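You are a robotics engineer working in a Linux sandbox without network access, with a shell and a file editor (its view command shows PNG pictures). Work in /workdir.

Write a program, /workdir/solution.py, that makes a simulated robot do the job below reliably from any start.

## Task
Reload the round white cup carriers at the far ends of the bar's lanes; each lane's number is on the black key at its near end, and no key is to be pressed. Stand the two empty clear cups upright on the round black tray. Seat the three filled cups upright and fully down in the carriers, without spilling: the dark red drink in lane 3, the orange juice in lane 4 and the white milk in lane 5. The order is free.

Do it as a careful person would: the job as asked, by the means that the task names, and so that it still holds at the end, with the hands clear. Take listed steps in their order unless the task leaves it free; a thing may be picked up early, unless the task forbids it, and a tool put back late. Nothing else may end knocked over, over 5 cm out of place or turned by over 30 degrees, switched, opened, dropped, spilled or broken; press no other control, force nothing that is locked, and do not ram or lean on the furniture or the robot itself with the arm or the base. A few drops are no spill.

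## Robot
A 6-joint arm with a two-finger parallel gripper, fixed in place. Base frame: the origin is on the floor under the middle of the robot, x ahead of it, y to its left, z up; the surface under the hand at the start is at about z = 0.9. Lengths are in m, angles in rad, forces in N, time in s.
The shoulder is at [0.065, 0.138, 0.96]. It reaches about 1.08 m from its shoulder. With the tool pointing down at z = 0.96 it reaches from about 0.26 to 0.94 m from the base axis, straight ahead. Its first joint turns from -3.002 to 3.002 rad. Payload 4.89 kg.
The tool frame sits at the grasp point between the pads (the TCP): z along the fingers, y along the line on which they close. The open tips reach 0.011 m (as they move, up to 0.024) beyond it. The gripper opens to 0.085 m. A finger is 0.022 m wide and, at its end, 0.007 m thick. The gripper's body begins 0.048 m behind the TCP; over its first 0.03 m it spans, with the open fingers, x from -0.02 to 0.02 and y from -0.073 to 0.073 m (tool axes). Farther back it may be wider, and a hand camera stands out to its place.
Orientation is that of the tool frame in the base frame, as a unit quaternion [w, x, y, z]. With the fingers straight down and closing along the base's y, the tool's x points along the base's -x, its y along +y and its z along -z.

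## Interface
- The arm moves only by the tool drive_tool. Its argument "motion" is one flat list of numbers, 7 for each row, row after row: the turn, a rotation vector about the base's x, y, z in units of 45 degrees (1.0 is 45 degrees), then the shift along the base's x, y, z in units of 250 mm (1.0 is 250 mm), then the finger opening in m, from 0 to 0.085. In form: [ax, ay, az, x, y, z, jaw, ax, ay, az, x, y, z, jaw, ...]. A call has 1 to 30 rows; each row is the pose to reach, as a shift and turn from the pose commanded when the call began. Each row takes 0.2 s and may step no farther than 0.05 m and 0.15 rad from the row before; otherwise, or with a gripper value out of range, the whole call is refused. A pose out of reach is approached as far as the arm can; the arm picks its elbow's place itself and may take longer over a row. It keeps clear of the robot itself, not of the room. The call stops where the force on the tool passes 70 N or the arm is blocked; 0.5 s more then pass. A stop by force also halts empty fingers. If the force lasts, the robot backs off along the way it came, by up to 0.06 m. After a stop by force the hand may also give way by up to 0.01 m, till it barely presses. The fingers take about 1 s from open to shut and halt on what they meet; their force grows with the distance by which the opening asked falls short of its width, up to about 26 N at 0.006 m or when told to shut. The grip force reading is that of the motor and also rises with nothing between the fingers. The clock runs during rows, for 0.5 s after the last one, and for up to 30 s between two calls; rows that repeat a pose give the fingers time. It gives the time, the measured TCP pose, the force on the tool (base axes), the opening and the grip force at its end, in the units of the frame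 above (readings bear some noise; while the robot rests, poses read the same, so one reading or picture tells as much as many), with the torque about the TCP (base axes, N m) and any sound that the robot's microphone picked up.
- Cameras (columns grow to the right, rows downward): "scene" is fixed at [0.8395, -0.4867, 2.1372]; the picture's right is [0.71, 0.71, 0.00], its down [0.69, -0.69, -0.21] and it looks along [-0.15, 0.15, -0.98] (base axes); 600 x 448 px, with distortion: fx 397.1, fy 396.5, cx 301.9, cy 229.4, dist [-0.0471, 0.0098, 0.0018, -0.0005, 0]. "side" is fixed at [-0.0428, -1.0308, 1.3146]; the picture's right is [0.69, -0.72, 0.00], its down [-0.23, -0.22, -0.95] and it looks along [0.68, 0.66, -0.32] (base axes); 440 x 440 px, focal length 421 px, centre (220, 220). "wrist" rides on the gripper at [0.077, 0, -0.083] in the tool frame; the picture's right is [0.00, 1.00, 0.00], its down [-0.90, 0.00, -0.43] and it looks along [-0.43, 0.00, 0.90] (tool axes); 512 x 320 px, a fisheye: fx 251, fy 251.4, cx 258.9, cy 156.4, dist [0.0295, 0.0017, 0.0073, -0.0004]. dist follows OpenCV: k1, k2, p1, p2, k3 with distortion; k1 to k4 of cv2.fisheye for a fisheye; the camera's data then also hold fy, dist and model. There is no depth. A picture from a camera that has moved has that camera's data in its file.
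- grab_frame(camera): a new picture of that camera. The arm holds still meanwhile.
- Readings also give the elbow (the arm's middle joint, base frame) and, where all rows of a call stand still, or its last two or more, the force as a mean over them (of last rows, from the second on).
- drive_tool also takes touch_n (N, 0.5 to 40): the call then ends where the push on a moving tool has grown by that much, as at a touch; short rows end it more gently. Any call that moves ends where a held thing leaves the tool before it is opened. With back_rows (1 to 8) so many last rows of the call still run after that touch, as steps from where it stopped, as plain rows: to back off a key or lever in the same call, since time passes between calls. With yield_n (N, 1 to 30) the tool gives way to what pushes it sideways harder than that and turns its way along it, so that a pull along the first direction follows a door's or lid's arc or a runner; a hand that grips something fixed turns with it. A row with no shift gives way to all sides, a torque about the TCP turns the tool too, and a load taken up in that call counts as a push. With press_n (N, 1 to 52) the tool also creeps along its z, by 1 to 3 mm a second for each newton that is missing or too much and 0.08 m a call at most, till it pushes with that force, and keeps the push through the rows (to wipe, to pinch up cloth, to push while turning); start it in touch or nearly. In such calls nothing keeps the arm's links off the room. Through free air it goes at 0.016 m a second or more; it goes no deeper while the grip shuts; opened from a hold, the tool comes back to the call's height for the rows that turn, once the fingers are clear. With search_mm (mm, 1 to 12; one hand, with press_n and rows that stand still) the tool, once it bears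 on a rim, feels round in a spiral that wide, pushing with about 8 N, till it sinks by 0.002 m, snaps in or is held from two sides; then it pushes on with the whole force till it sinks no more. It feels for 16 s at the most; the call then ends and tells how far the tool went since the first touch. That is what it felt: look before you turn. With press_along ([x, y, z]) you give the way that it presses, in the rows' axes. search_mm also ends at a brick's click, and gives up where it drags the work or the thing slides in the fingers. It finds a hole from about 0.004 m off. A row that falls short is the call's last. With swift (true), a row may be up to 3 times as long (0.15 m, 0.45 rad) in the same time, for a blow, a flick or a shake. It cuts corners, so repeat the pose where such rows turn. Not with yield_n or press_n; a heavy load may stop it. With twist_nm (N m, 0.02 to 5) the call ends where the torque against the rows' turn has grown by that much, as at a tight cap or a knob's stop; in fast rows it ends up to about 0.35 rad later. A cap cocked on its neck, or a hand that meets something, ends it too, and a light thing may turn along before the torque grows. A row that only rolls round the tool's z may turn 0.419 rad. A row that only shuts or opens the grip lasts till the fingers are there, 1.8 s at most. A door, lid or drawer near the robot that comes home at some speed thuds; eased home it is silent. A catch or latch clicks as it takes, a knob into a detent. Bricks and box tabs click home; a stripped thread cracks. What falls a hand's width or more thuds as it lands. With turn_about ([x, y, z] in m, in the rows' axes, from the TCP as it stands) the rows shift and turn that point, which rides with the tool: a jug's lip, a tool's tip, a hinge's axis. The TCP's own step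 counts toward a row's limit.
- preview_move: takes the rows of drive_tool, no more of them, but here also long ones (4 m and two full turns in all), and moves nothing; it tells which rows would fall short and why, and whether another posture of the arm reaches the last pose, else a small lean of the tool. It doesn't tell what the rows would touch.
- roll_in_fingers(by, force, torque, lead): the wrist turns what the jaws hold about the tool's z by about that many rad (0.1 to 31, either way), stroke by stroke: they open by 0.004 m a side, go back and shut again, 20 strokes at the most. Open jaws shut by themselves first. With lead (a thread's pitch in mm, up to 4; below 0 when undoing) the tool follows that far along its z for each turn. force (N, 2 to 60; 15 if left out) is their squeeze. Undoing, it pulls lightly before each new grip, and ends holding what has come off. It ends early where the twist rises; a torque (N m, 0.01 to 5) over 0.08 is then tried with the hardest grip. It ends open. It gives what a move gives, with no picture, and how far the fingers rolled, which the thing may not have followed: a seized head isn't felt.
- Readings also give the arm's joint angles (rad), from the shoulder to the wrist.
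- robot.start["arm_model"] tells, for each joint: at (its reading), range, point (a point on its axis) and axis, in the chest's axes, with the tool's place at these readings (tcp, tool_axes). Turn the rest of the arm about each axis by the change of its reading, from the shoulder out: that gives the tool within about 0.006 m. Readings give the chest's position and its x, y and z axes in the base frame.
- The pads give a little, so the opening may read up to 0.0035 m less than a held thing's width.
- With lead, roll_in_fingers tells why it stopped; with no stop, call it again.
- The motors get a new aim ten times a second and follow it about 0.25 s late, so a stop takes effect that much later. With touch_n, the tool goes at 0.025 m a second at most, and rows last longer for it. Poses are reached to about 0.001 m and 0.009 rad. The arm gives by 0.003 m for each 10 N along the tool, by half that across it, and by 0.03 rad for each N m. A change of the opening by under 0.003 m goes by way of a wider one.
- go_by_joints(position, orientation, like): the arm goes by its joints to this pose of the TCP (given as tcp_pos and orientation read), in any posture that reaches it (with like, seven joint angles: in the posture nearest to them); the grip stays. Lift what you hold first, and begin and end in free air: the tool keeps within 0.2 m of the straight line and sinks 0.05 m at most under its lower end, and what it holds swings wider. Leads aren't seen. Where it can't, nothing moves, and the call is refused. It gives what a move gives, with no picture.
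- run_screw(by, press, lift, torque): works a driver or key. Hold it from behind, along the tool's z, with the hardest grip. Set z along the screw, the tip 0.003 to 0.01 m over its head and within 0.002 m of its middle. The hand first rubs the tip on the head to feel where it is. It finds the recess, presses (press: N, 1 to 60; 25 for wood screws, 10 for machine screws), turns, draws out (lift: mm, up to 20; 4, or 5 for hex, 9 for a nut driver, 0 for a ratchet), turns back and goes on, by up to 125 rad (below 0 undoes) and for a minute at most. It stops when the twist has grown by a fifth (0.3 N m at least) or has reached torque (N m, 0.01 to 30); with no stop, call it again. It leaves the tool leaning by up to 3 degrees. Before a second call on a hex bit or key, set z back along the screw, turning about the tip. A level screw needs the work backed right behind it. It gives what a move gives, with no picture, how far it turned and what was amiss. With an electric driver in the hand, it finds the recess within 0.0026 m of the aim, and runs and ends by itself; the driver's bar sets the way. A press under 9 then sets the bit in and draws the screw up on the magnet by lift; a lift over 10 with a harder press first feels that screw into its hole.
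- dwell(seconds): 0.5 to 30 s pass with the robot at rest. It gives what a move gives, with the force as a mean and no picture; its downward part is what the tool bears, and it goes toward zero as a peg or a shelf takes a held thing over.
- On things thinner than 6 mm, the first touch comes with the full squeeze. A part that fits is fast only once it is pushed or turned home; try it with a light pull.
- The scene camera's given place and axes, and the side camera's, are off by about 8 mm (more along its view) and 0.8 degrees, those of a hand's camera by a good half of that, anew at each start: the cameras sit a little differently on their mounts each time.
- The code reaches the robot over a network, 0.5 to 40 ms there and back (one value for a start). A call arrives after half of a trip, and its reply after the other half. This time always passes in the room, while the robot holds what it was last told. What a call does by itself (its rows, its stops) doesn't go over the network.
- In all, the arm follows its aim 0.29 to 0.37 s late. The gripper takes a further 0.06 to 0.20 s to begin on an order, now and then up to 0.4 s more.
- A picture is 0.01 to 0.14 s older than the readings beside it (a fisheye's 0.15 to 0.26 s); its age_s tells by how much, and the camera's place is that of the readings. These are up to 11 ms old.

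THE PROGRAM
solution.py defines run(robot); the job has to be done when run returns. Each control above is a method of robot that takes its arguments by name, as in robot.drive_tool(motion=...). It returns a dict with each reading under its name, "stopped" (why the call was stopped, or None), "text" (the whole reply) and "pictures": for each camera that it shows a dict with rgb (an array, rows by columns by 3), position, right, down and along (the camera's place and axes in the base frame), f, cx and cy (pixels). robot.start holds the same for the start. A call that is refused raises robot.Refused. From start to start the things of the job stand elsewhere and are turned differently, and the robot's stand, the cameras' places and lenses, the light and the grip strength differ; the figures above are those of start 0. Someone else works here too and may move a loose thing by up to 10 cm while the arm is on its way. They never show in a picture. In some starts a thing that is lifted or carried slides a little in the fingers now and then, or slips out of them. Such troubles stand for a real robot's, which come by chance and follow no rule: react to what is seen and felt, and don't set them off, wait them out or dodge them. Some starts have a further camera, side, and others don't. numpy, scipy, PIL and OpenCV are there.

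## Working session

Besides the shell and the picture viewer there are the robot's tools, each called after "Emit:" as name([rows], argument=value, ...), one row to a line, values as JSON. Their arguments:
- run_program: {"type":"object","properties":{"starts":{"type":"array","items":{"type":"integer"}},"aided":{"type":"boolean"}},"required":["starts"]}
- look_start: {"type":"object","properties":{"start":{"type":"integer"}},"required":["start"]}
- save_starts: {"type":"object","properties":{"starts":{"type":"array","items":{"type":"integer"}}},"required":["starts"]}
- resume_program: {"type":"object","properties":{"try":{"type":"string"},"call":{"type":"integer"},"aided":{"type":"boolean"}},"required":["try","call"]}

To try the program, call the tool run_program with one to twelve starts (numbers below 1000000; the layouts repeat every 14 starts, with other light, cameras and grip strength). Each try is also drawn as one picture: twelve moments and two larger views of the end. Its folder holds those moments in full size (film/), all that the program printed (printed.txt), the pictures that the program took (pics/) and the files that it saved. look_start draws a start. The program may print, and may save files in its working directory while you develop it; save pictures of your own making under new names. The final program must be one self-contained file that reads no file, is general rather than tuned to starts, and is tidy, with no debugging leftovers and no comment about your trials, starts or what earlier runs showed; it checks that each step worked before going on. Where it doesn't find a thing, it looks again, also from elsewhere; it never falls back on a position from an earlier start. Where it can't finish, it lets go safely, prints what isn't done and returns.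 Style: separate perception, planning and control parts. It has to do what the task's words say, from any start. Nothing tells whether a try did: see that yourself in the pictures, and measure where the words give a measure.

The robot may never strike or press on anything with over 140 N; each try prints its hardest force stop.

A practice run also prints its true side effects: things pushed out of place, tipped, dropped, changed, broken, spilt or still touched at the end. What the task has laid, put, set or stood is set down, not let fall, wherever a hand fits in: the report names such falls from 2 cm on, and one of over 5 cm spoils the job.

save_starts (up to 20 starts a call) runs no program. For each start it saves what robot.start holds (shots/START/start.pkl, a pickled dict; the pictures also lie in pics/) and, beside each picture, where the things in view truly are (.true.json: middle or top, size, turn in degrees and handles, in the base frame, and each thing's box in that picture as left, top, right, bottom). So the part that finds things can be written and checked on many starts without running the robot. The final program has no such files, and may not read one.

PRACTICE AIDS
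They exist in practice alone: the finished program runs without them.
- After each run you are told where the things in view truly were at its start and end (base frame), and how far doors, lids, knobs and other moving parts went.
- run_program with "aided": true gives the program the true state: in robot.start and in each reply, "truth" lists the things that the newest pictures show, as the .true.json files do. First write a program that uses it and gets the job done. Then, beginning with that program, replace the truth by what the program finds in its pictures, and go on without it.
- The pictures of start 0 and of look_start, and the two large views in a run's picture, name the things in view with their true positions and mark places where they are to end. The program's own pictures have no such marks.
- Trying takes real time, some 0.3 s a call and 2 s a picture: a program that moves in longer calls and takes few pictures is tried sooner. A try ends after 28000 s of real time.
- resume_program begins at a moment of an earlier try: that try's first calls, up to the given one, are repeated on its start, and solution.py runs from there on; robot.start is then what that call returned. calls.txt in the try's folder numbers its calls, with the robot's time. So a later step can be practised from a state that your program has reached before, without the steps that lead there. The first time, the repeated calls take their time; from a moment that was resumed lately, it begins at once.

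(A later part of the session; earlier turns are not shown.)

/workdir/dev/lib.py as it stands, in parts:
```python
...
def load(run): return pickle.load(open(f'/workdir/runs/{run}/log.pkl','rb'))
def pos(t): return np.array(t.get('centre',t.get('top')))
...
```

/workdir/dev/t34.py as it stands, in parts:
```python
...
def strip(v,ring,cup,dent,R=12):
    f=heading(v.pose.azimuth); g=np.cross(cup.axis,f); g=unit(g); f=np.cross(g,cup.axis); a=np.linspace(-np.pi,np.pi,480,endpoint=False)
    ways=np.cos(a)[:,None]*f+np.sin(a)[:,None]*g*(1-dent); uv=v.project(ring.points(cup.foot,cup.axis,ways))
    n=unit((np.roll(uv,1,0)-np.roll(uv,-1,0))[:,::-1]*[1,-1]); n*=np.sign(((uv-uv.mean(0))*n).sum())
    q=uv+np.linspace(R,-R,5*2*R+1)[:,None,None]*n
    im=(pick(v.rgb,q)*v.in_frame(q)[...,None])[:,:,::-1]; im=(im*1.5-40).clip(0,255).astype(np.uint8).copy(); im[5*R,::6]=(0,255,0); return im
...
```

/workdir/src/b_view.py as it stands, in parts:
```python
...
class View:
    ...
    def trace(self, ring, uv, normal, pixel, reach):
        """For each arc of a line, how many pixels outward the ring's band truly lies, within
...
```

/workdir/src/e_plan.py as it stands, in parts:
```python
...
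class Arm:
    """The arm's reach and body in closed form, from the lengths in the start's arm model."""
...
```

```bash
cd /workdir && cat src/b_view.py src/c_things.py
```

```text
# ------------------------------------------------------------------ perception: pictures

SECTORS, ARC = 12, 4  # a ring is judged in sectors of two arcs, each of so many points


def by_arcs(values):
    return values.reshape(*values.shape[:-1], -1, ARC).mean(-1)


def all_round(evidence, seen, axis):
    """Sums a ring's evidence over its sectors so that an even spread beats one strong arc."""
    return (np.sqrt(evidence * seen).sum(axis) / np.maximum(seen.sum(axis), 0.65)) ** 2


def pick(image, uv):
    """Image values at fractional pixel places of any array shape."""
    flat = uv.reshape(-1, 2).astype(np.float32)
    rows = np.vstack([flat, np.zeros((-len(flat) % 1000, 2), np.float32)]).reshape(-1, 1000, 2)
    values = cv2.remap(image, rows, None, cv2.INTER_LINEAR, borderMode=cv2.BORDER_REPLICATE)
    return values.reshape(-1, *image.shape[2:])[:len(flat)].reshape(*uv.shape[:-1], *image.shape[2:])


def maximise(score, guess, span, step):
    """The best point of a grid round the guess, refined by ever finer steps."""
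    step = np.array(step, float)
    ticks = [np.arange(-round(s / h), round(s / h) + 1) * h for s, h in zip(span, step)]
    points = guess + np.stack(np.meshgrid(*ticks), -1).reshape(-1, len(step))
    values = np.concatenate([score(points[i:i + 3000]) for i in range(0, len(points), 3000)])
    best = points[values.argmax()]
    moves = np.array(list(itertools.product((0, -1, 1), repeat=len(step))))
    for halving in range(1, 4):
        for _ in range(4):
            values = score(best + moves * step / 2 ** halving)
            best = best + moves[values.argmax()] * step / 2 ** halving
            if not values.argmax():
                break
    return best, values.max()


@dataclass(frozen=True)
class Ring:
    """A circular band on a thing, at a height over the thing's foot. Its kind is "clear"
    (plastic: dark on white, bright on black), "bright", any "edge" or a "dark" disc's edge.
    One with a slope is a drink's top, which stays level in a wall of that slope."""
    height: float
    radius: float
    width: float
    kind: str
    slope: float = 0.0

    def points(self, foot, axis, ways):
        """The ring's points in these directions from the axes of things with these feet."""
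        foot, axis = foot[..., None, :], axis[..., None, :]
        rise = -self.radius * ways[..., 2:] / (axis + self.slope * ways)[..., 2:] if self.slope else 0
        return foot + (self.height + rise) * axis + (self.radius + self.slope * rise) * ways

    def probes(self, pixel):
        """Outward offsets just outside and just inside the band's two borders."""
        inner, outer = max(self.width / 2 - 1.3 * pixel, 0), max(self.width / 2 + 1.3 * pixel, 1.9 * pixel)
        return (-outer, -inner, inner, outer) if self.kind in ("clear", "bright") else (-outer, outer)

    def contrast(self, shades):
        """From the shades at the probes to evidence between 0 and 1."""
        if self.kind == "dark":
            step, half = shades[1] - shades[0], 0.6
        elif self.kind == "edge":
            step, half = np.abs(shades[1] - shades[0]), 0.15
        else:
            rises = shades[1] - shades[0], shades[2] - shades[3]
            step, half = np.minimum(*rises), 0.03
            if self.kind == "clear":
                behind = (shades[0] + shades[3]) / 2
                step = np.maximum(step * (behind < -0.3), -np.maximum(*rises) * (behind > -0.65))
        step = np.maximum(step, 0)
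        return step / (step + half)


class View:
    """A wrist picture. The mount is the camera's small shift and roll in tool axes."""

    def __init__(self, picture, pose, mount):
        self.picture, self.pose = picture, pose
        self.rgb = picture["rgb"].astype(np.float32)
        self.origin = picture["position"] + pose.axes @ mount[:3]
        axes = np.array([picture[name] for name in ("right", "down", "along")], float)
        self.axes = Rotation.from_rotvec([0, 0, mount[3]]).as_matrix() @ axes
        self.focal = np.array([picture["f"], picture.get("fy", picture["f"])])
        shade = np.log(cv2.GaussianBlur(self.rgb.mean(2), (0, 0), 0.7) + 12)
        self.shade = shade - np.float32(np.percentile(shade[::4, ::4], 80))  # log brightness, white at 0

    def project(self, points):
        ray = (points - self.origin) @ self.axes.T
        across = np.hypot(ray[..., 0], ray[..., 1]) + 1e-12
        angle = np.arctan2(across, ray[..., 2])
        bent = angle * np.polyval([*self.picture["dist"][3::-1], 1], angle * angle)
        return ray[..., :2] * (bent / across)[..., None] * self.focal + [self.picture["cx"], self.picture["cy"]]

    def pixel_size(self, point):
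        return np.linalg.norm(point - self.origin, axis=-1) / self.focal[0]

    def in_frame(self, uv):
        return ((uv > 2) & (uv < np.array(self.rgb.shape[1::-1]) - 3)).all(-1)

    def shows(self, points):
        """Which points are in the frame and not behind the open gripper."""
        eye = (self.origin - self.pose.p) @ self.pose.axes
        ray = (points - self.origin) @ self.pose.axes
        clear = self.in_frame(self.project(points))
        for face in (0.018, -0.014):
            part = (face - eye[0]) / np.minimum(ray[..., 0], -1e-9)
            y, z = np.abs(eye[1] + part * ray[..., 1]), eye[2] + part * ray[..., 2]
            finger = (y > 0.039) & (y < 0.06) & (z < 0.015)
            links = (y > 0.025) & (y < 0.08) & (z < -0.018)
            clear &= ~((part < 1) & (finger | links | (z < -0.045)))
        return clear

    def ring_line(self, ring, foot, axis, dent=0.0):
        """The ring's line in the picture for things with these feet and axes, and its outward
        normals. The fingers may have dented the ring by that part of its width."""
        ways, closing = spokes(axis, 2 * SECTORS * ARC), self.pose.axes[:, 1]
        uv = self.project(ring.points(foot, axis, ways - dent * (ways @ closing)[..., None] * closing))
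        normal = unit((np.roll(uv, 1, -2) - np.roll(uv, -1, -2))[..., ::-1] * [1, -1])
        return uv, normal * np.sign(((uv - uv.mean(-2, keepdims=True)) * normal).sum((-1, -2)))[..., None, None]

    def arc_evidence(self, ring, uv, normal, pixel):
        """Evidence for a band like the ring's along each short arc of picture lines, and
        which arcs are in the frame."""
        seen = by_arcs(self.in_frame(uv)) == 1
        shades = [by_arcs(pick(self.shade, uv + offset / pixel * normal)) for offset in ring.probes(pixel)]
        return ring.contrast(shades) * seen, seen

    def band_score(self, ring, uv, normal, pixel):
        evidence, seen = (np.reshape(part, (*uv.shape[:-2], SECTORS, 2)).sum(-1) / (2 * SECTORS)
                          for part in self.arc_evidence(ring, uv, normal, pixel))
        return all_round(evidence, seen, -1)

    def ring_score(self, ring, foot, axis, dent=0.0):
        """Evidence for the ring on things with these feet and axes."""
        pixel = self.pixel_size((foot + ring.height * axis).reshape(-1, 3).mean(0))
        return self.band_score(ring, *self.ring_line(ring, foot, axis, dent), pixel)

    def trace(self, ring, uv, normal, pixel, reach):
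        """For each arc of a line, how many pixels outward the ring's band truly lies, within
        that reach, and the evidence for it."""
        offsets = np.arange(-reach, reach + 0.1, 0.25)[:, None]
        evidence, _ = self.arc_evidence(ring, uv + offsets[..., None] * normal, normal, pixel)
        strength = evidence / (1 - evidence)
        peak = (strength - 0.6 * strength.max(0)).clip(0) * (np.abs(offsets - offsets[strength.argmax(0), 0]) < 2.5)
        return (peak * offsets).sum(0) / (peak.sum(0) + 1e-9), evidence.max(0)

    def thin_lines(self, band, slack):
        """Maps of the evidence for thin lines within so many pixels, one for each of
        their six directions."""
        uv, maps = np.indices(self.shade.shape)[::-1].transpose(1, 2, 0), []
        for along in heading(np.arange(6) * np.pi / 6)[:, :2]:
            smooth = np.mean([pick(self.shade, uv + step * along) for step in range(-3, 4)], 0)
            evidence = band.contrast([pick(smooth, uv + offset * along[::-1] * [1, -1]) for offset in (-2, 0, 0, 2)])
            maps.append(cv2.dilate(evidence, cv2.getStructuringElement(cv2.MORPH_ELLIPSE, (2 * slack + 1,) * 2)))
        return np.array(maps)

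    def ring_map(self, ring, feet, count=48):
        """Evidence for an upright thing's ring over a level grid of feet, and the part of
        the ring that is in view."""
        points = feet + ring.height * UP
        cell = gap(feet[0, 0], feet[0, 1])
        top, shown = pick(self.shade, self.project(points)), self.shows(points).astype(np.float32)
        probes = ring.probes(0.8 * cell)

        def moved(image, way, distance):
            shift = np.c_[np.eye(2), -way[:2] * distance / cell]
            return cv2.warpAffine(image, shift, image.shape[::-1], borderMode=cv2.BORDER_REPLICATE)

        evidence, seen = np.zeros((2, SECTORS, *top.shape), np.float32)
        for i, way in enumerate(spokes(UP, count)):
            visible = moved(shown, way, ring.radius)
            across = [moved(top, way, ring.radius + offset) for offset in probes]
            evidence[i * SECTORS // count] += visible * ring.contrast(across)
            seen[i * SECTORS // count] += visible
        return all_round(evidence / count, seen / count, 0), seen.sum(0) / count


def find_mount(pictures, pose, opening):
    """The camera's offset from its stated place, from the outline of the open fingers.
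    The fingers keep their place in all pictures, so the brightest values frame them best."""
    half, tip, side = opening / 2 - 0.0005, 0.009, 0.011
    marks = []
    for s in (-1, 1):
        marks += [([side, s * (half + y), tip], [0, 1, 0], [1, 0, 1]) for y in np.linspace(0.001, 0.005, 6)]
        marks += [([x, s * half, tip], [1, 0, 0], [0, -s, 0]) for x in np.linspace(-0.007, 0.009, 10)]
        marks += [([-side, s * half, z], [0, 0, 1], [0, -s, 0]) for z in np.linspace(-0.02, 0.004, 12)]
    points, along, outward = np.array(marks).transpose(1, 0, 2) @ pose.axes.T
    points = points + pose.p
    picture = dict(pictures[-1], rgb=np.max([p["rgb"] for p in pictures], 0))
    stated = View(picture, pose, np.zeros(4))
    uv = stated.project(points)
    normal = unit((stated.project(points + 1e-3 * along) - uv)[:, ::-1] * [1, -1])
    normal *= np.sign(((stated.project(points + 1e-3 * outward) - uv) * normal).sum(1))[:, None]

    def outline_score(shifts):
        uv = stated.project(points - (shifts @ stated.axes)[:, None])
        return np.clip(pick(stated.shade, uv + 2 * normal) - pick(stated.shade, uv - 2 * normal), 0, 1).mean(1)

    shift, _ = maximise(outline_score, np.zeros(3), [0.02] * 3, [0.001, 0.001, 0.002])
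    mount = np.r_[shift @ stated.axes @ pose.axes, 0]
    offsets = np.linspace(-4, 4, 33)
    for _ in range(3):
        uv = View(picture, pose, mount).project(points)
        profile = np.exp(pick(stated.shade, uv[:, None] + offsets[:, None] * normal[:, None]))
        rise = np.gradient(profile, axis=1).clip(0) ** 3
        edge = uv + (rise @ offsets / (rise.sum(1) + 1e-9))[:, None] * normal

        def misfit(m):
            return np.r_[((View(picture, pose, m).project(points) - edge) * normal).sum(1) * 2, m[3] / 0.006]

        mount = least_squares(misfit, mount, loss="soft_l1", x_scale=0.002).x
    return mount


# ------------------------------------------------------------------ perception: things

CUP_RIM = Ring(0.0815, 0.0395, 0.0035, "clear")
CUP_STEP = Ring(0.067, 0.0358, 0.0012, "clear")
CUP_BASE = Ring(0.003, 0.0265, 0.0012, "clear")
CARRIER_LIP = Ring(0.010, 0.0387, 0.002, "bright")
CARRIER_FLOOR = Ring(0.0, 0.0295, 0.002, "edge")
TRAY_RIM = Ring(0.018, 0.175, 0.009, "dark")
KEY_CAP = Ring(0.0, 0.015, 0.011, "dark")
SEAT_Z, TRAY_Z, KEY_Z = COUNTER_Z - 0.004, COUNTER_Z + 0.004, COUNTER_Z + 0.007
WALL_RADIUS, WALL_SLOPE = 0.0268, 0.1
LYING_MIDDLE, LYING_RADIUS, LYING_RISE = 0.041, 0.033, 0.123  # along the axis, over the ground; the axis' slope
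CUP_WIDTH = 0.0738  # the opening at which the pads begin to dent a cup
CUP_CLEAR, CUP_FAINT = 0.22, 0.125  # least scores of a fit; an empty cup in a carrier shows faintly

DIGIT_STROKES = {  # on a grid 4 wide and 8 high, from the top left
    1: [0.5, 1, 2.3, 0, 2.3, 8],
    2: [0, 1, 1.5, 0, 3, 0.2, 3.8, 1.8, 3.3, 3.6, 0, 8, 4, 8],
    3: [0, 0.5, 2, 0, 3.6, 1, 3.5, 2.8, 1.4, 3.8, 3.4, 4.4, 4, 6, 3.2, 7.6, 1.8, 8, 0, 7.4],
    4: [3.1, 8, 3.1, 0, -0.2, 5.8, 4.4, 5.8],
    5: [3.6, 0, 0.5, 0, 0.3, 3.4, 2.2, 3.1, 3.7, 4.2, 3.9, 6.2, 3, 7.7, 1.6, 8, 0, 7.4],
    6: [3.6, 0.3, 2, 0, 0.5, 1.5, 0, 5, 0.7, 7.5, 2.2, 8, 3.8, 6.8, 3.8, 4.4, 2.2, 3.2, 0.2, 4.4],
    7: [0, 0, 4, 0, 1.4, 8],
    8: [2, 3.8, 0.4, 2.6, 0.4, 0.9, 2, 0, 3.6, 0.9, 3.6, 2.6, 0, 5.2, 0.2, 7.2, 2, 8, 3.8, 7.2, 4, 5.2, 2, 3.8],
    9: [0.4, 7.7, 2, 8, 3.5, 6.5, 4, 3, 3.3, 0.5, 1.8, 0, 0.2, 1.2, 0.2, 3.6, 1.8, 4.8, 3.8, 3.6],
}


@dataclass(frozen=True, eq=False)
class Cup:
    """A cup: the middle of its foot, its axis toward the mouth, its drink and the drink's level."""
    foot: np.ndarray
    axis: np.ndarray = field(default_factory=UP.copy)
    drink: str = None
    level: float = None

    @property
    def lean(self):
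        return np.arccos(np.clip(self.axis[2], -1, 1))

    @property
    def lying(self):
        return self.lean > rad(45)

    @property
    def least_score(self):
        """What a fit must score to confirm the cup where it is expected."""
        return CUP_FAINT if self.drink is None and not self.lying else CUP_CLEAR

    @property
    def rings(self):
        return CUP_RIM, CUP_STEP, drink_top(self.level) if self.level else CUP_BASE

    def moved(self, shift, lean):
        """The cup with its mouth shifted and its axis swung by these vectors (or by each of several)."""
        axis = unit(self.axis + lean)
        return replace(self, foot=self.point(0.075) + shift - 0.075 * axis, axis=axis)

    def point(self, height):
        return self.foot + height * self.axis

    def carried(self, start, end):
        """Where the cup is once the tool that holds it has gone from one pose to another."""
        turn = end.axes @ start.axes.T
        return replace(self, foot=end.p + turn @ (self.foot - start.p), axis=turn @ self.axis)


def drink_top(level):
    return Ring(level, WALL_RADIUS + WALL_SLOPE * level - 0.0006, 0.0, "edge", WALL_SLOPE)


def level_grid(centre, half, cell):
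    """Points of a level square round the centre; columns run along x and rows along y."""
    ticks = np.arange(-round(half / cell), round(half / cell) + 1) * cell
    return centre + np.stack([*np.meshgrid(ticks, ticks), np.zeros((len(ticks), len(ticks)))], -1)


def peaks(evidence, grid, least, spacing=0.07, count=12):
    """The places of a map's local maxima, best first."""
    evidence, found = evidence.copy(), []
    while evidence.max() > least and len(found) < count:
        found.append(grid[np.unravel_index(evidence.argmax(), evidence.shape)])
        evidence[gap(grid, found[-1]) < spacing] = 0
    return found


def fused_map(views, grid, ring):
    """The views' mean evidence for a ring, over that of the texture round it. Nearer and
    fuller sights count for more."""
    cell = gap(grid[0, 0], grid[0, 1])
    slack = np.ones((2 * round(0.003 / cell) + 1,) * 2)
    total, weights = np.zeros((2, *grid.shape[:2]))
    for view in views:
        near = gap(grid, view.origin) < 0.5 + ring.radius
        part = np.ix_(near.any(1), near.any(0))
        if min(grid[part].shape[:2]) < 2:
            continue
        evidence, seen = view.ring_map(ring, grid[part])
        evidence -= cv2.GaussianBlur(evidence, (0, 0), max(0.25 * ring.radius, 2 * ring.width) / cell)
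        weight = seen ** 2 * (0.4 / np.linalg.norm(grid[part] - view.origin, axis=-1)) ** 4
        total[part] += weight * cv2.dilate(evidence.clip(0), slack)
        weights[part] += weight
    return total / (weights + 0.05)


def cup_spots(views, around, reach, count=12):
    """Likely feet of upright cups, best first."""
    grid = level_grid(at_height(around, COUNTER_Z), reach + 0.05, 0.002 if reach > 0.3 else 0.0015)
    rim, drink = fused_map(views, grid, CUP_RIM), fused_map(views, grid, drink_top(0.064))
    return peaks((rim + np.sqrt(rim * drink)) * (gap(grid, around) < reach), grid, 0.1, count=count)


def cup_score(views, cup, dent=0.0):
    weights = (0.5, 0.5, 0.25 if cup.level else 0.5)
    return sum(weight * view.ring_score(ring, cup.foot, cup.axis, dent * (ring is not CUP_BASE))
               for view in views for weight, ring in zip(weights, cup.rings)) / len(views)


def fit_cup(views, cup, reach, depth, dent=0.0):
    """The cup shifted to where it fits the views best, and its score. It may be off by reach
    across the last view and by depth along it."""
    last, mouth = views[-1], cup.point(CUP_STEP.height)
    closing = last.pose.axes[:, 1]
    ways = np.array([unit(np.cross(closing, UP)), closing, unit(mouth - last.origin)])
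    cell = max(1.3 * last.pixel_size(mouth), 0.0008)

    def score(x):
        shifted = replace(cup, foot=cup.foot + x @ ways)
        if cup.level:
            fit = cup_score(views, shifted, dent)
        else:
            fit = np.mean([view.ring_score(ring, shifted.foot, cup.axis, dent) for view in views for ring in cup.rings[:2]], 0)
        return fit - 0.03 * np.linalg.norm(x / [reach, reach, depth], axis=-1)

    x, _ = maximise(score, np.zeros(3), [reach, reach, depth], [cell, cell, 0.002])
    cup = replace(cup, foot=cup.foot + x @ ways)
    return cup, cup_score(views, cup, dent)


def polish(views, cup, dent):
    """The cup's pose that lays its rings on the lines traced near them in the views, to a
    fraction of a pixel, and the support for it."""
    turns = spokes(cup.axis, 4)[:2]
    spreads = np.array([0.1, 0.1, 0.1, 0.5, 0.5, 0.002, 0.004, 0.05])  # shift, lean, level, dents of wall and drink

    def posed(x):
        return replace(cup.moved(x[:3], x[3:5] @ turns), level=cup.level and cup.level + x[5])

    def lines(x):
        now, wall = posed(x), dent + x[6]
        return [(view, ring, *view.ring_line(ring, now.foot, now.axis, part)) for view in views
                for ring, part in zip(now.rings, (wall, wall, wall + x[7] if cup.level else 0))]

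    x = np.zeros(8)
    for reach in (4, 3, 2.5):
        start = lines(x)
        traces = [view.trace(ring, uv, normal, view.pixel_size(cup.point(0.075)), reach) for view, ring, uv, normal in start]
        offsets, weights = np.reshape(traces, (len(views), 3, 2, -1)).transpose(2, 0, 1, 3)
        uv, normal = np.reshape([line[2:] for line in start], (len(views), 3, 2, -1, 2)).transpose(2, 0, 1, 3, 4)
        if cup.level:  # the step can't be told from a drink's edge close by
            weights[:, 1] *= by_arcs(((uv[:, 1] - uv[:, 2]) * normal[:, 1]).sum(-1)) + offsets[:, 1] - offsets[:, 2] > 4.5

        def misses(x):
            return by_arcs(((np.reshape([line[2] for line in lines(x)], uv.shape) - uv) * normal).sum(-1)) - offsets

        x = least_squares(lambda x: np.r_[(weights * misses(x)).ravel(), 0.3 * x / spreads], x, loss="cauchy", f_scale=0.5,
                          x_scale=spreads.clip(0, 0.02), max_nfev=20).x
    return replace(posed(x), level=cup.level), np.mean(weights * np.exp(-misses(x) ** 2))


def fit_leaning(views, cup, pitches, rolls=(0,), dent=0.0):
    """The pose and score of a cup whose mouth is known to within a few millimetres and that
    may be turned by about one of these pitches (about the closing line) and rolls."""
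    closing = views[-1].pose.axes[:, 1]
    leans = [np.tan(pitch) * unit(np.cross(cup.axis, closing)) + np.tan(roll) * closing for pitch in pitches for roll in rolls]
    fits = [polish(views, fit_cup(views, cup.moved(0, lean), 0.003, 0.002, dent)[0], dent) for lean in leans]
    cup, _ = max(fits, key=lambda fit: fit[1])
    return cup, cup_score(views, cup, dent)


def with_drink(view, cup):
    """The upright cup with the drink that its colour tells of. Milk is bright and even,
    where an empty cup shows what lies under it."""
    pixels = view.rgb.reshape(-1, 3)
    white = np.median(pixels[pixels.sum(1) >= np.percentile(pixels.sum(1), 70)], 0)
    disc = cup.point(0.064) + np.linspace(0.004, 0.024, 6)[:, None, None] * spokes(UP, 24)
    colours = pick(view.rgb, view.project(disc)).reshape(-1, 3) / white
    red, _, blue = np.median(colours, 0)
    low, middle, high = np.percentile(colours.mean(1), [20, 50, 80])
    levels = np.arange(0.05, 0.074, 0.0005)
    tops = [view.ring_score(drink_top(level), cup.foot, cup.axis) for level in levels]
    if blue < 0.66 * red:
        drink = "orange juice" if red > 0.55 else "red drink"
    elif red - (high - low) / max(middle, 0.01) > 0.63 and max(tops) > 0.2:
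        drink = "milk"
    else:
        return replace(cup, drink=None, level=None)
    return replace(cup, drink=drink, level=levels[np.argmax(tops)])


def upright_cups(view, around, reach, seats, expected=()):
    """The upright cups that one near view shows round a place: in the carriers, where cups
    are expected, or elsewhere."""
    likely = [cup for cup in [*map(Cup, seats), *expected] if gap(cup.foot, around) < reach]
    others = [Cup(foot) for foot in cup_spots([view], around, reach, count=4)
              if all(gap(foot, seat) > 0.06 for seat in seats)]
    fits = []
    for guess in likely + others:
        cup = with_drink(view, fit_cup([view], guess, 0.006, 0.004)[0])
        cup, score = fit_cup([view], cup, 0.003, 0.002)
        if score > (cup.least_score if guess in likely else CUP_CLEAR) and view.shows(cup.point(CUP_RIM.height)):
            fits.append((score, cup))
    cups = [cup for _, cup in sorted(fits, key=lambda fit: -fit[0])]
    return [cup for i, cup in enumerate(cups) if all(gap(cup.foot, other.foot) > 0.06 for other in cups[:i])]


def fit_carrier(view, seat, reach):
    """The middle of a carrier's floor, and the score of its lip."""
    def score(shift):
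        foot = seat + shift @ np.eye(3)[:2]
        return view.ring_score(CARRIER_LIP, foot, UP) + 0.3 * view.ring_score(CARRIER_FLOOR, foot, UP)

    shift, _ = maximise(score, np.zeros(2), [reach, reach], [0.001, 0.001])
    return seat + [*shift, 0], view.ring_score(CARRIER_LIP, seat + [*shift, 0], UP)


def carrier_spots(views, key, forward):
    """Likely places of the carrier at the far end of the lane that begins at this key."""
    grid = level_grid(at_height(key + 0.65 * forward, SEAT_Z), 0.3, 0.002)
    in_lane = (np.abs((grid - key) @ np.cross(UP, forward)) < 0.12) & ((grid - key) @ forward > 0.4)
    return peaks(fused_map(views, grid, CARRIER_LIP) * in_lane, grid, 0.02, count=3)


def find_tray(views, around, reach):
    """The middle of the tray's floor, or None."""
    grid = level_grid(at_height(around, COUNTER_Z), reach + 0.25, 0.005)
    found = peaks(fused_map(views, grid, TRAY_RIM) * (gap(grid, around) < reach), grid, 0.17, count=1)
    return at_height(found[0], TRAY_Z) if found else None


def key_row(views, around, reach):
    """The black keys, which stand in one row along the bar, clearest first."""
    grid = level_grid(at_height(around, KEY_Z), reach, 0.002)
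    evidence = fused_map(views, grid, KEY_CAP)
    spots = peaks(evidence, grid, 0.25)
    rows = [[p for p in spots if abs((p - a) @ np.cross(unit(b - a), UP)) < 0.015]
            for a, b in itertools.combinations(spots[:4], 2)]
    return max(rows, key=lambda row: sum(evidence[gap(grid, p) < 0.001].max() - 0.25 for p in row), default=[])


def digit_scores(view, key, forward):
    """How well each digit matches the one on this key; forward is the digit's up."""
    cell = 0.00025
    ticks = np.arange(-80, 81)[:, None] * cell
    patch = pick(view.rgb.mean(2), view.project(key - ticks[:, None] * forward + ticks * np.cross(forward, UP)))
    scores = {}
    for digit, strokes in DIGIT_STROKES.items():
        mark = np.zeros((48, 40), np.float32)
        cv2.polylines(mark, [np.int32(np.reshape(strokes, (-1, 2)) * [4.5, 4] + [11, 8])], False, 1.0, 5)
        mark = cv2.GaussianBlur(mark, (0, 0), 0.7 * view.pixel_size(key) / cell)
        scores[digit] = cv2.matchTemplate(patch, mark, cv2.TM_CCOEFF_NORMED).max()
    return scores


def number_keys(readings, forward):
    """Lane number to key, from (key, digit scores) pairs; numbers run on along the row."""
    if len(readings) < 2:
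        return {}
    places = np.array([key @ np.cross(UP, forward) for key, _ in readings])
    steps = np.round((places - places.min()) / np.diff(np.sort(places)).min()).astype(int)
    numbers = max((first + sign * steps for first in DIGIT_STROKES for sign in (1, -1)),
                  key=lambda numbers: sum(scores.get(n, 0) for n, (_, scores) in zip(numbers, readings)))
    return {int(n): key for n, (key, _) in zip(numbers, readings)}


def counter_edge(view, key, forward):
    """A point of the counter's near edge, behind this key, or None."""
    line = at_height(key, COUNTER_Z) - np.arange(0.022, 0.12, 0.001)[:, None] * forward
    dark = (pick(view.shade, view.project(line)) < -0.6) & view.shows(line)
    return line[dark.argmax()] if dark.any() else None


def lying_pose(x, tray):
    """Feet and axes of lying cups, from their middles' x and y and their mouths' azimuth."""
    ground = np.where(gap(x, tray) < TRAY_RIM.radius, TRAY_Z, COUNTER_Z)
    axis = unit(heading(x[..., 2]) + LYING_RISE * UP)
    return np.stack([x[..., 0], x[..., 1], ground + LYING_RADIUS], -1) - LYING_MIDDLE * axis, axis


def cup_sides(view, foot, axis, count):
    """Points on the two sides of cups' outlines, and the way across the outlines."""
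    heights = np.linspace(0.006, 0.06, count)[:, None]
    across = unit(np.cross(axis, foot - view.origin))[..., None, :]
    middle, radius = foot[..., None, :] + heights * axis[..., None, :], WALL_RADIUS + WALL_SLOPE * heights
    return np.concatenate([middle + radius * across, middle - radius * across], -2), across


def outline_score(view, foot, axis):
    """Evidence for empty cups seen from any side."""
    points, across = cup_sides(view, foot, axis, 4 * SECTORS)
    uv, pixel = view.project(points), view.pixel_size(foot.reshape(-1, 3).mean(0))
    sides = view.band_score(CUP_STEP, uv, unit(view.project(points + 0.001 * across) - uv), pixel)
    return np.mean([sides, *(view.ring_score(ring, foot, axis) for ring in (CUP_RIM, CUP_STEP, CUP_BASE))], 0)


def fit_lying(views, cup, reach):
    """The lying cup's pose that fits the views best, and its score."""
    middle, across = cup.point(LYING_MIDDLE), unit(np.cross(UP, cup.axis))

    def posed(x):
        axis = unit(cup.axis + x[..., 3:4] * across + x[..., 4:] * UP)
        return middle + x[..., :3] - LYING_MIDDLE * axis, axis

    def score(x):
        return np.mean([outline_score(view, *posed(x)) for view in views], 0) - np.abs(x) @ [0, 0, 12, 0, 0.3]

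    x, best = maximise(score, np.zeros(5), [reach, reach, 0, 20 * reach, 0], [0.0015, 0.0015, 0.002, 0.05, 0.05])
    return Cup(*posed(x)), best


def lying_cup(view, around, reach, tray):
    """The cup that lies on its side near a place, or None."""
    grid = level_grid(around, reach, 0.005)
    grid = grid[(gap(grid, around) < reach) & view.shows(at_height(around, TRAY_Z + LYING_RADIUS) + (grid - around))]
    lines, guesses = view.thin_lines(CUP_STEP, round(0.003 / view.pixel_size(around))), []
    for azimuth in rad(np.arange(0, 360, 9)):
        places = np.c_[grid[:, :2], np.full(len(grid), azimuth)]
        foot, axis = lying_pose(places, tray)
        rings = [(foot + ring.height * axis)[:, None] + ring.radius * spokes(axis, 20) for ring in (CUP_RIM, CUP_BASE)]
        evidence = 1.0
        for line in rings + np.split(cup_sides(view, foot, axis, 7)[0], 2, 1):
            uv = view.project(line)
            du, dv = np.moveaxis(np.diff(uv, axis=1), -1, 0)
            u, v = np.moveaxis(((uv[:, 1:] + uv[:, :-1]) / 2).round().astype(int), -1, 0)
            way = np.round(np.arctan2(dv, du) * 6 / np.pi).astype(int) % 6
            evidence *= 0.1 + lines[way, v.clip(0, lines.shape[1] - 1), u.clip(0, lines.shape[2] - 1)].mean(1)
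        guesses += [(evidence[i], places[i]) for i in np.argsort(-evidence)[:1]]
    guesses.sort(key=lambda guess: -guess[0])
    fits = [fit_lying([view], Cup(*lying_pose(place, tray)), 0.0045) for _, place in guesses[:8]]
    cup, score = max(fits, key=lambda fit: fit[1], default=(None, 0))
    return cup if score > CUP_CLEAR else None
```

```bash
cd /workdir && cat dev/tail.py dev/build.sh dev/t36.py dev/lib.py; ls runs/015_start9; cat runs/015_start9/printed.txt | head -30
```

```text
import pickle as _pickle, traceback as _tb, time as _time
_run=run; _LOG=[]; _F=open('trace.txt','w'); _M=open('moves.txt','w'); _S={}
def _pos(t): return np.array(t.get('centre',t.get('top')))
def _say(*a): print(_S.get('t'),len(_LOG),*a,file=_F,flush=True)
def _tag():
    st=[f.name for f in _tb.extract_stack()]
    return '/'.join(n for n in st[st.index('work')+1:] if n not in('shift_cup','drive','drive_tool','grab_frame','look','_tag')) if 'work' in st else 'x'
class _Rec:
    def __init__(s,r): s.r=r; s.start=r.start; s.Refused=r.Refused; s.last=r.start; _S['T']=r.start.get('truth'); s.n=0
    def drive_tool(s,**k):
        s.last=d=s.r.drive_tool(**k); _S['t']=d['time']; s.n+=1; p=Pose.from_reading(d)
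        print(s.n,d['time'],_tag(),len(k['motion'])//7,d['tcp_pos'],np.degrees([p.azimuth,p.tilt,p.lean]).round(),'jaw',round(k['motion'][-1],4),d['gripper_width'],d['grip_force'],d['force'],(d['stopped'] or '')[:50],file=_M,flush=True)
        x=[l for l in d['text'].split('\n') if 'leant' in l or 'hear' in l or 'reach' in l or 'sound' in l]
        if (d['stopped'] and 'as was asked' not in d['stopped']) or x: _say('STOP call',s.n,(d['stopped'] or '')[:50],x,d['tcp_pos'],d['force'],d['grip_force'])
        return d
    def grab_frame(s,**k):
        d=s.r.grab_frame(**k); _S['T']=d.get('truth'); s.n+=1
        _LOG.append((_tag(),k['camera'],d,s.last)); return d
    def __getattr__(s,n): return getattr(s.r,n)
def _cup(c):
    T=[t for t in _S['T'] or [] if t['name'] in('plastic cup','cup of red drink')]; e=''
    if T:
        t=min(T,key=lambda t:gap(_pos(t),c.point(.041))); e=f" err {((c.point(.041)-_pos(t))*1e3).round(1)} true tilt {t['tilt']}"
    return f"{c.drink} {c.foot.round(4)} lean {np.degrees(c.lean):.1f}@{np.degrees(np.arctan2(c.axis[1],c.axis[0])):.0f}"+e
def _wrap(name):
    f=globals()[name]
    def g(*a,**k):
        if name=='upright_cups': _S['sc']=[]
        r=f(*a,**k); who=_tb.extract_stack()[-2].name
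        if name in('fit_cup','fit_lying','fit_leaning'):
            if name=='fit_cup' and who in('fit_leaning','cup_in_hand','let_go'): pass
            elif who in('upright_cups','lying_cup','<listcomp>'): _S.setdefault('sc',[]).append(round(float(r[1]),2))
            else: _say(who,_cup(r[0]),'s %.2f'%r[1],*(['dent %.3f'%k['dent']] if k else []))
        elif name=='upright_cups': _say(who,_S['sc'][1::2],' | '.join(map(_cup,r))); _S['sc']=[]
        elif name=='lying_cup': _say('lying',_S.get('sc'),r and (_cup(r),round(float(np.degrees(np.arctan2(r.axis[1],r.axis[0])))))); _S['sc']=[]
        elif name=='digit_scores': _say('key',a[1].round(3),sorted([(round(float(v),2),d) for d,v in r.items()])[:-3:-1])
        elif name=='fit_carrier': _say(name,who,r[0],'%.2f'%r[1])
        else: _say(name,who,r)
        return r
    globals()[name]=g
for _n in('fit_cup','fit_leaning','fit_lying','upright_cups','fit_carrier','find_tray','counter_edge','find_mount','digit_scores','lying_cup'): _wrap(_n)
def run(robot):
    np.set_printoptions(precision=4,suppress=True,linewidth=200); t0=_time.time(); c0=_time.process_time()
    try: _run(_Rec(robot))
    finally:
        _say('END real %.0f cpu %.0f'%(_time.time()-t0,_time.process_time()-c0)); _pickle.dump((robot.start,_LOG),open('log.pkl','wb'))
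#!/bin/bash
cd /workdir
if [ "$1" = final ]; then cat src/*.py > solution.py; else cat src/*.py dev/tail.py > solution.py; fi
python3 -m py_compile solution.py && wc -l solution.py
from lib import *
import re
for run in ['015_start9','015_start11','015_start4','015_start3','015_start0','015_start8']:
    st,log=load(run); arm=Arm(st); rows=[]
    for l in open(f'../runs/{run}/moves.txt'):
        m=re.match(r'(\d+) (\S+) (\S+) \d+ \[(.*?)\] \[(.*?)\]',l); p=np.array(eval(m[4])); a=rad(np.array(m[5].split(),float))
        rows.append((np.degrees(arm.swing(Pose(p,*a))),m[1],m[3],p,np.degrees(a)))
    e=[l for l in open(f'../runs/{run}/trace.txt') if 'counter_edge' in l][0][-32:-1]
    print(run,e,arm.root)
    for r in sorted([r for r in rows if int(r[1])<178 or run!='015_start9'],key=lambda r:r[0])[:12 if run=='015_start9' else 2]: print('  %.1f'%r[0],*r[1:])
    print('  ',[(round(np.degrees(arm.swing(Pose.from_reading(r))),1),round(np.degrees(r['joint angles'][0]),1)) for t,c,d,r in log[-2:]])
import sys,glob,pickle,numpy as np,cv2
np.set_printoptions(precision=3,suppress=True,linewidth=170)
exec(''.join(open(f).read() for f in sorted(glob.glob('/workdir/src/*.py'))).replace('from dataclasses import','import sys; from dataclasses import'))
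def load(run): return pickle.load(open(f'/workdir/runs/{run}/log.pkl','rb'))
def pos(t): return np.array(t.get('centre',t.get('top')))
iscup=lambda n:n in('plastic cup','cup of red drink')
def near(T,p,f=iscup): return min([t for t in T if f(t['name'])],key=lambda t:gap(pos(t),p))
def views(run):
    st,log=load(run); L=[(t,d,r) for t,c,d,r in log if c=='wrist']
    S=[x for x in L if x[0] in('survey','mid','seatfar3','seatfar4') or x[0][0]=='s' and len(x[0])==2] or [('',st,st)]
    m=find_mount([d['pictures']['wrist'] for t,d,r in S],Pose.from_reading(S[-1][2]),S[-1][2]['gripper_width'])
    return m,{t:(View(d['pictures']['wrist'],Pose.from_reading(r),m),d.get('truth'),r) for t,d,r in L}
FULL=['003_start3','003_start7','003_start9','005_start1','005_start4','005_start5','005_start8','005_start10','005_start11']
def overlay(v,cups,size=380,span=.062,rings=None,label=''):
    c=v.project(cups[0][0].point(.06)); h=span/v.pixel_size(cups[0][0].point(.083)); k=size/2/h
    A=np.array([[k,0,size/2-k*c[0]],[0,k,size/2-k*c[1]]]); im=cv2.warpAffine(v.picture['rgb'][:,:,::-1],A,(size,size),flags=cv2.INTER_CUBIC)
    for cup,col in cups:
        for r in rings or (CUP_RIM,CUP_STEP,drink_top(cup.level) if cup.level else CUP_BASE):
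            for u in v.project(cup.point(r.height)+r.radius*spokes(cup.axis,16)): cv2.circle(im,tuple((A@np.r_[u,1]).round().astype(int)),1,col,-1)
    cv2.putText(im,label,(3,12),0,.42,(0,140,0),1); return im
def save(ims,cols,name='a'):
    ims=ims+[ims[0]*0]*(-len(ims)%cols); cv2.imwrite(f'/workdir/view/{name}.png',np.vstack([np.hstack(ims[i:i+cols]) for i in range(0,len(ims),cols)]))
def allviews(run):
    st,log=load(run); L=[(t,d,r) for t,c,d,r in log if c=='wrist']
    S=L[:7]; m=find_mount([d['pictures']['wrist'] for t,d,r in S],Pose.from_reading(S[-1][2]),S[-1][2]['gripper_width'])
    return [(t,View(d['pictures']['wrist'],Pose.from_reading(r),m),d.get('truth'),r) for t,d,r in L]
def handset():
    H=pickle.load(open('/workdir/dev/hand.pkl','rb'))
    return H
def mk(x): return View(x[0],Pose(*x[1]),x[2])
def polar(v,cup,r0=.024,r1=.046,n=360,m=110,h=.082):
    a=np.linspace(-np.pi,np.pi,n); f=unit(np.cross(v.pose.axes[:,1],cup.axis)); f*=np.sign(f@heading(v.pose.azimuth)); g=np.cross(cup.axis,f)
    w=np.cos(a)[:,None]*f+np.sin(a)[:,None]*g; R=np.linspace(r1,r0,m)
    uv=v.project(cup.point(h)+R[:,None,None]*w); im=pick(v.rgb,uv)*v.in_frame(uv)[...,None]
    return im[:,:,::-1].clip(0,255).astype(np.uint8)
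calls.txt
film
film.png
log.pkl
moves.txt
pics
printed.txt
solution.py
trace.txt
second empty cup: a move ended early: stopped in row 8: the arm was blocked; the commanded pose is now the measured one
orange juice: a move ended early: stopped in row 3: the arm was blocked (upper arm on something outside); the commanded pose is now the measured one
orange juice: a move ended early: stopped in row 2: the arm was blocked (upper arm on something outside); the commanded pose is now the measured one
orange juice: a move ended early: stopped in row 2: the arm was blocked (upper arm on something outside); the commanded pose is now the measured one
orange juice: a move ended early: stopped in row 3: the arm was blocked (upper arm on something outside); the commanded pose is now the measured one
second empty cup: a move ended early: stopped in row 3: the arm was blocked (upper arm on something outside); the commanded pose is now the measured one
second empty cup: a move ended early: stopped in row 3: the arm was blocked (upper arm on something outside); the commanded pose is now the measured one
second empty cup: a move ended early: stopped in row 3: the arm was blocked (upper arm on something outside); the commanded pose is now the measured one
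Stopped: a move ended early: stopped in row 3: the arm was blocked (upper arm on something outside); the commanded pose is now the measured one
Not done: second empty cup, orange juice
```

```bash
cd /workdir/dev && python3 t36.py; grep -n "STOP" ../runs/015_start9/trace.txt | head -12 | cut -c1-260; sed -n '150,185p' ../runs/015_start9/moves.txt | cut -c1-200
```

```text
015_start9 _keys [ 0.2532 -0.0861  0.9   ] [ 0.06 -0.    0.96]
  -77.2 114 set_down/let_go/move [ 0.338 -0.233  1.093] [-40.  33.   2.]
  -75.2 176 set_down/let_go/move [ 0.397 -0.225  1.058] [49. 42. -0.]
  -75.1 177 put_back/release/set_opening [ 0.397 -0.225  1.058] [49. 42. -0.]
  -70.4 112 set_down/let_go/move [ 0.372 -0.26   1.027] [-40.  33.   2.]
  -70.0 174 set_down/let_go/move [ 0.425 -0.195  1.012] [49. 42. -0.]
  -66.6 26 survey/read_keys/travel/move [ 0.352 -0.337  1.01 ] [-37.  -0.   0.]
  -66.5 28 survey/read_keys/travel/move [ 0.353 -0.337  1.065] [-37.  -0.   0.]
  -66.4 25 survey/read_keys/travel/move [ 0.353 -0.337  1.065] [-37.  -0.  -0.]
  -65.9 107 set_down/touch_down/move [ 0.403 -0.283  0.975] [-40.  33.   2.]
  -65.9 108 set_down/touch_down/lower/move [ 0.403 -0.283  0.968] [-40.  33.   2.]
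  -65.9 110 set_down/let_go/release/set_opening [ 0.403 -0.283  0.968] [-40.  33.   2.]
  -65.8 105 set_down/touch_down/move [ 0.402 -0.281  0.981] [-39.  33.   1.]
   [(np.float64(-63.8), np.float64(-63.8)), (np.float64(-70.2), np.float64(-70.2))]
015_start11 _keys [ 0.2859 -0.1349  0.9   ] [0.06 0.   0.96]
  -97.0 217 review/view_of/travel/move [ 0.311 -0.356  1.07 ] [-18.  42.  -0.]
  -94.7 85 check_goal/view_of/travel/move [ 0.329 -0.328  1.107] [-11.  42.  -0.]
   [(np.float64(-76.4), np.float64(-76.4)), (np.float64(-97.0), np.float64(-97.0))]
015_start4 _keys [ 0.292  -0.1321  0.9   ] [ 0.06 -0.    0.96]
  -83.0 218 review/view_of/travel/move [ 0.356 -0.532  1.071] [-47.  42.  -0.]
  -82.0 112 set_down/let_go/move [ 0.358 -0.513  1.075] [-46.  42.  -2.]
   [(np.float64(-72.5), np.float64(-72.5)), (np.float64(-82.9), np.float64(-82.9))]
015_start3 _keys [ 0.285  -0.1335  0.9   ] [0.06 0.   0.96]
  -88.5 188 check_goal/view_of/travel/move [ 0.328 -0.564  1.065] [-50.  51.   1.]
  -88.4 186 right_cup/set_down/let_go/move [ 0.329 -0.564  1.052] [-50.  51.   1.]
   [(np.float64(-76.0), np.float64(-76.0)), (np.float64(-84.5), np.float64(-84.4))]
015_start0 e read_keys [0.301 0.058 0.9  ] [ 0.06 -0.    0.96]
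  -99.5 138 right_cup/set_down/let_go/move [ 0.281 -0.459  1.044] [-49.  57.   2.]
  -99.5 140 check_goal/view_of/travel/move [ 0.281 -0.459  1.064] [-49.  57.   2.]
   [(np.float64(-78.9), np.float64(-78.8)), (np.float64(-90.1), np.float64(-90.0))]
015_start8 e read_keys [0.303 0.002 0.9  ] [ 0.06 -0.    0.96]
  -85.3 221 review/view_of/travel/move [ 0.336 -0.722  1.069] [-55.  42.  -0.]
  -84.6 175 set_down/let_go/move [ 0.339 -0.723  1.075] [-55.  41.  -1.]
   [(np.float64(-75.8), np.float64(-75.7)), (np.float64(-85.1), np.float64(-85.1))]
31:212.3 32 STOP call 94 stopped in row 3: the held thing left the tool; th [] [0.9592, -0.0007, 0.9541] [-0.6, -0.2, 0.2] 2.9
37:248.7 38 STOP call 114  ['the upper arm leant on something, up to 10 N'] [0.3383, -0.2334, 1.0933] [-0.1, -0.5, 0.4] 0.1
39:255.3 39 STOP call 116  ['the upper arm leant on something, up to 14 N'] [0.9127, -0.011, 1.0648] [0.3, -0.4, 0.4] 0.0
60:369.6 61 STOP call 176 stopped in row 8: the arm was blocked; the command ['the upper arm leant on something, up to 75 N'] [0.3971, -0.2252, 1.0577] [0.1, -0.2, 0.0] 0.2
61:370.9 61 STOP call 177  ['the upper arm leant on something, up to 71 N'] [0.3972, -0.2252, 1.0575] [-0.3, 0.2, 0.4] 0.1
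62:371.9 61 STOP call 178 stopped in row 3: the arm was blocked (upper arm o ['the upper arm leant on something, up to 61 N'] [0.4003, -0.226, 1.0583] [-0.8, 1.1, 0.7] 0.0
63:373.2 61 STOP call 179  ['the upper arm leant on something, up to 55 N'] [0.4003, -0.2259, 1.0583] [0.1, -0.3, -0.1] 0.1
64:374.2 61 STOP call 180 stopped in row 2: the arm was blocked (upper arm o ['the upper arm leant on something, up to 51 N'] [0.4017, -0.2255, 1.0589] [0.9, 0.1, -0.3] 0.0
65:375.5 61 STOP call 181  ['the upper arm leant on something, up to 37 N'] [0.4017, -0.2255, 1.059] [-0.4, -0.4, -0.1] 0.1
66:376.4 61 STOP call 182 stopped in row 2: the arm was blocked (upper arm o ['the upper arm leant on something, up to 67 N'] [0.4035, -0.2263, 1.06] [-0.2, -0.2, 0.6] 0.0
67:377.8 61 STOP call 183  ['the upper arm leant on something, up to 33 N'] [0.4035, -0.2263, 1.0601] [0.5, 0.1, 0.2] 0.1
68:378.7 61 STOP call 184 stopped in row 3: the arm was blocked (upper arm o ['the upper arm leant on something, up to 51 N'] [0.4057, -0.2268, 1.0607] [1.0, 0.0, -0.2] 0.1
```

View /workdir/runs/015_start9/film.png

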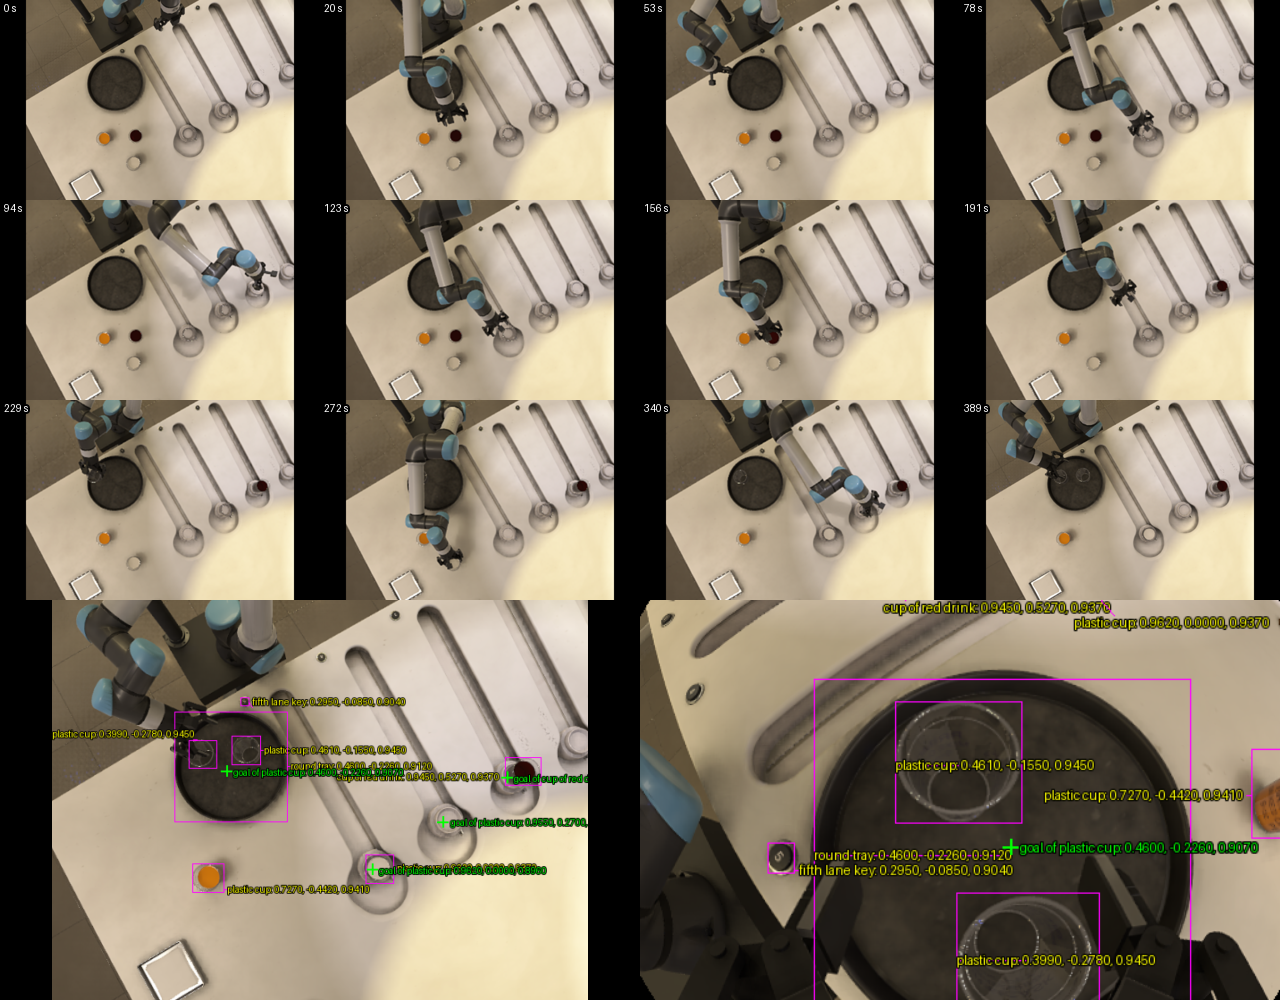

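```bash
cd /workdir/dev && cat > t37.py <<'E'
from lib import *
import json,os
for s in range(14):
    fs=glob.glob(f'../shots/{s}/**/*.true.json',recursive=True); T={}
    for f in fs:
        j=json.load(open(f)); j=j if isinstance(j,list) else j.get('things',j)
        for t in j:
            if 'key' in t['name'] or 'tray' in t['name']: T[t['name']]=pos(t)
    st=pickle.load(open(f'../shots/{s}/start.pkl','rb')); a=Arm(st)
    es=[l.split('read_keys')[1].strip() for f in glob.glob(f'../runs/01*_start{s}/trace.txt') for l in open(f) if 'counter_edge' in l]
    print(s,a.root,{k[:5]:tuple(v[:2].round(3).tolist()) for k,v in T.items() if k[:3] in('fif','rou','thi')},[e[:16] for e in es[-3:]])
print(a.hand,a.offset,a.link,a.upper,a.fore)
E
python3 t37.py
```

```text
0 [ 0.06 -0.    0.96] {'round': (0.431, -0.535), 'third': (0.345, 0.339)} ['[0.301 0.058 0.9', '[0.301 0.058 0.9', '[0.301 0.058 0.9']
1 [ 0.06 -0.    0.96] {'round': (0.465, -0.635)} []
2 [ 0.06 -0.    0.96] {'round': (0.45, -0.57), 'third': (0.345, 0.339)} []
3 [0.06 0.   0.96] {'round': (0.462, -0.624), 'fifth': (0.345, -0.135)} ['[ 0.285  -0.1335']
4 [ 0.06 -0.    0.96] {'round': (0.49, -0.573), 'fifth': (0.345, -0.135)} ['[ 0.293  -0.1321', '[ 0.292  -0.1321']
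5 [0.06 0.   0.96] {'round': (0.46, -0.654), 'fifth': (0.345, -0.135)} []
6 [ 0.06 -0.    0.96] {'round': (0.44, -0.435), 'fifth': (0.345, -0.135)} []
7 [0.06 0.   0.96] {'round': (0.475, -0.564), 'third': (0.345, 0.239)} []
8 [ 0.06 -0.    0.96] {'round': (0.463, -0.819), 'fifth': (0.345, -0.285)} ['[0.303 0.002 0.9', '[0.303 0.002 0.9', '[0.303 0.002 0.9']
9 [ 0.06 -0.    0.96] {'round': (0.46, -0.226)} ['[ 0.2532 -0.0861']
10 [0.06 0.   0.96] {'round': (0.515, -0.772), 'fifth': (0.345, -0.135)} []
11 [0.06 0.   0.96] {'round': (0.468, -0.35), 'third': (0.345, 0.439)} ['[ 0.2859 -0.1349']
12 [0.06 0.   0.96] {'round': (0.436, -0.435), 'third': (0.345, 0.439)} []
13 [ 0.06 -0.    0.96] {'round': (0.437, -0.562), 'third': (0.345, 0.439)} []
0.2421078600003144 0.13403333438146006 0.0999756339999936 0.4250330406025549 0.3919387366870763
```

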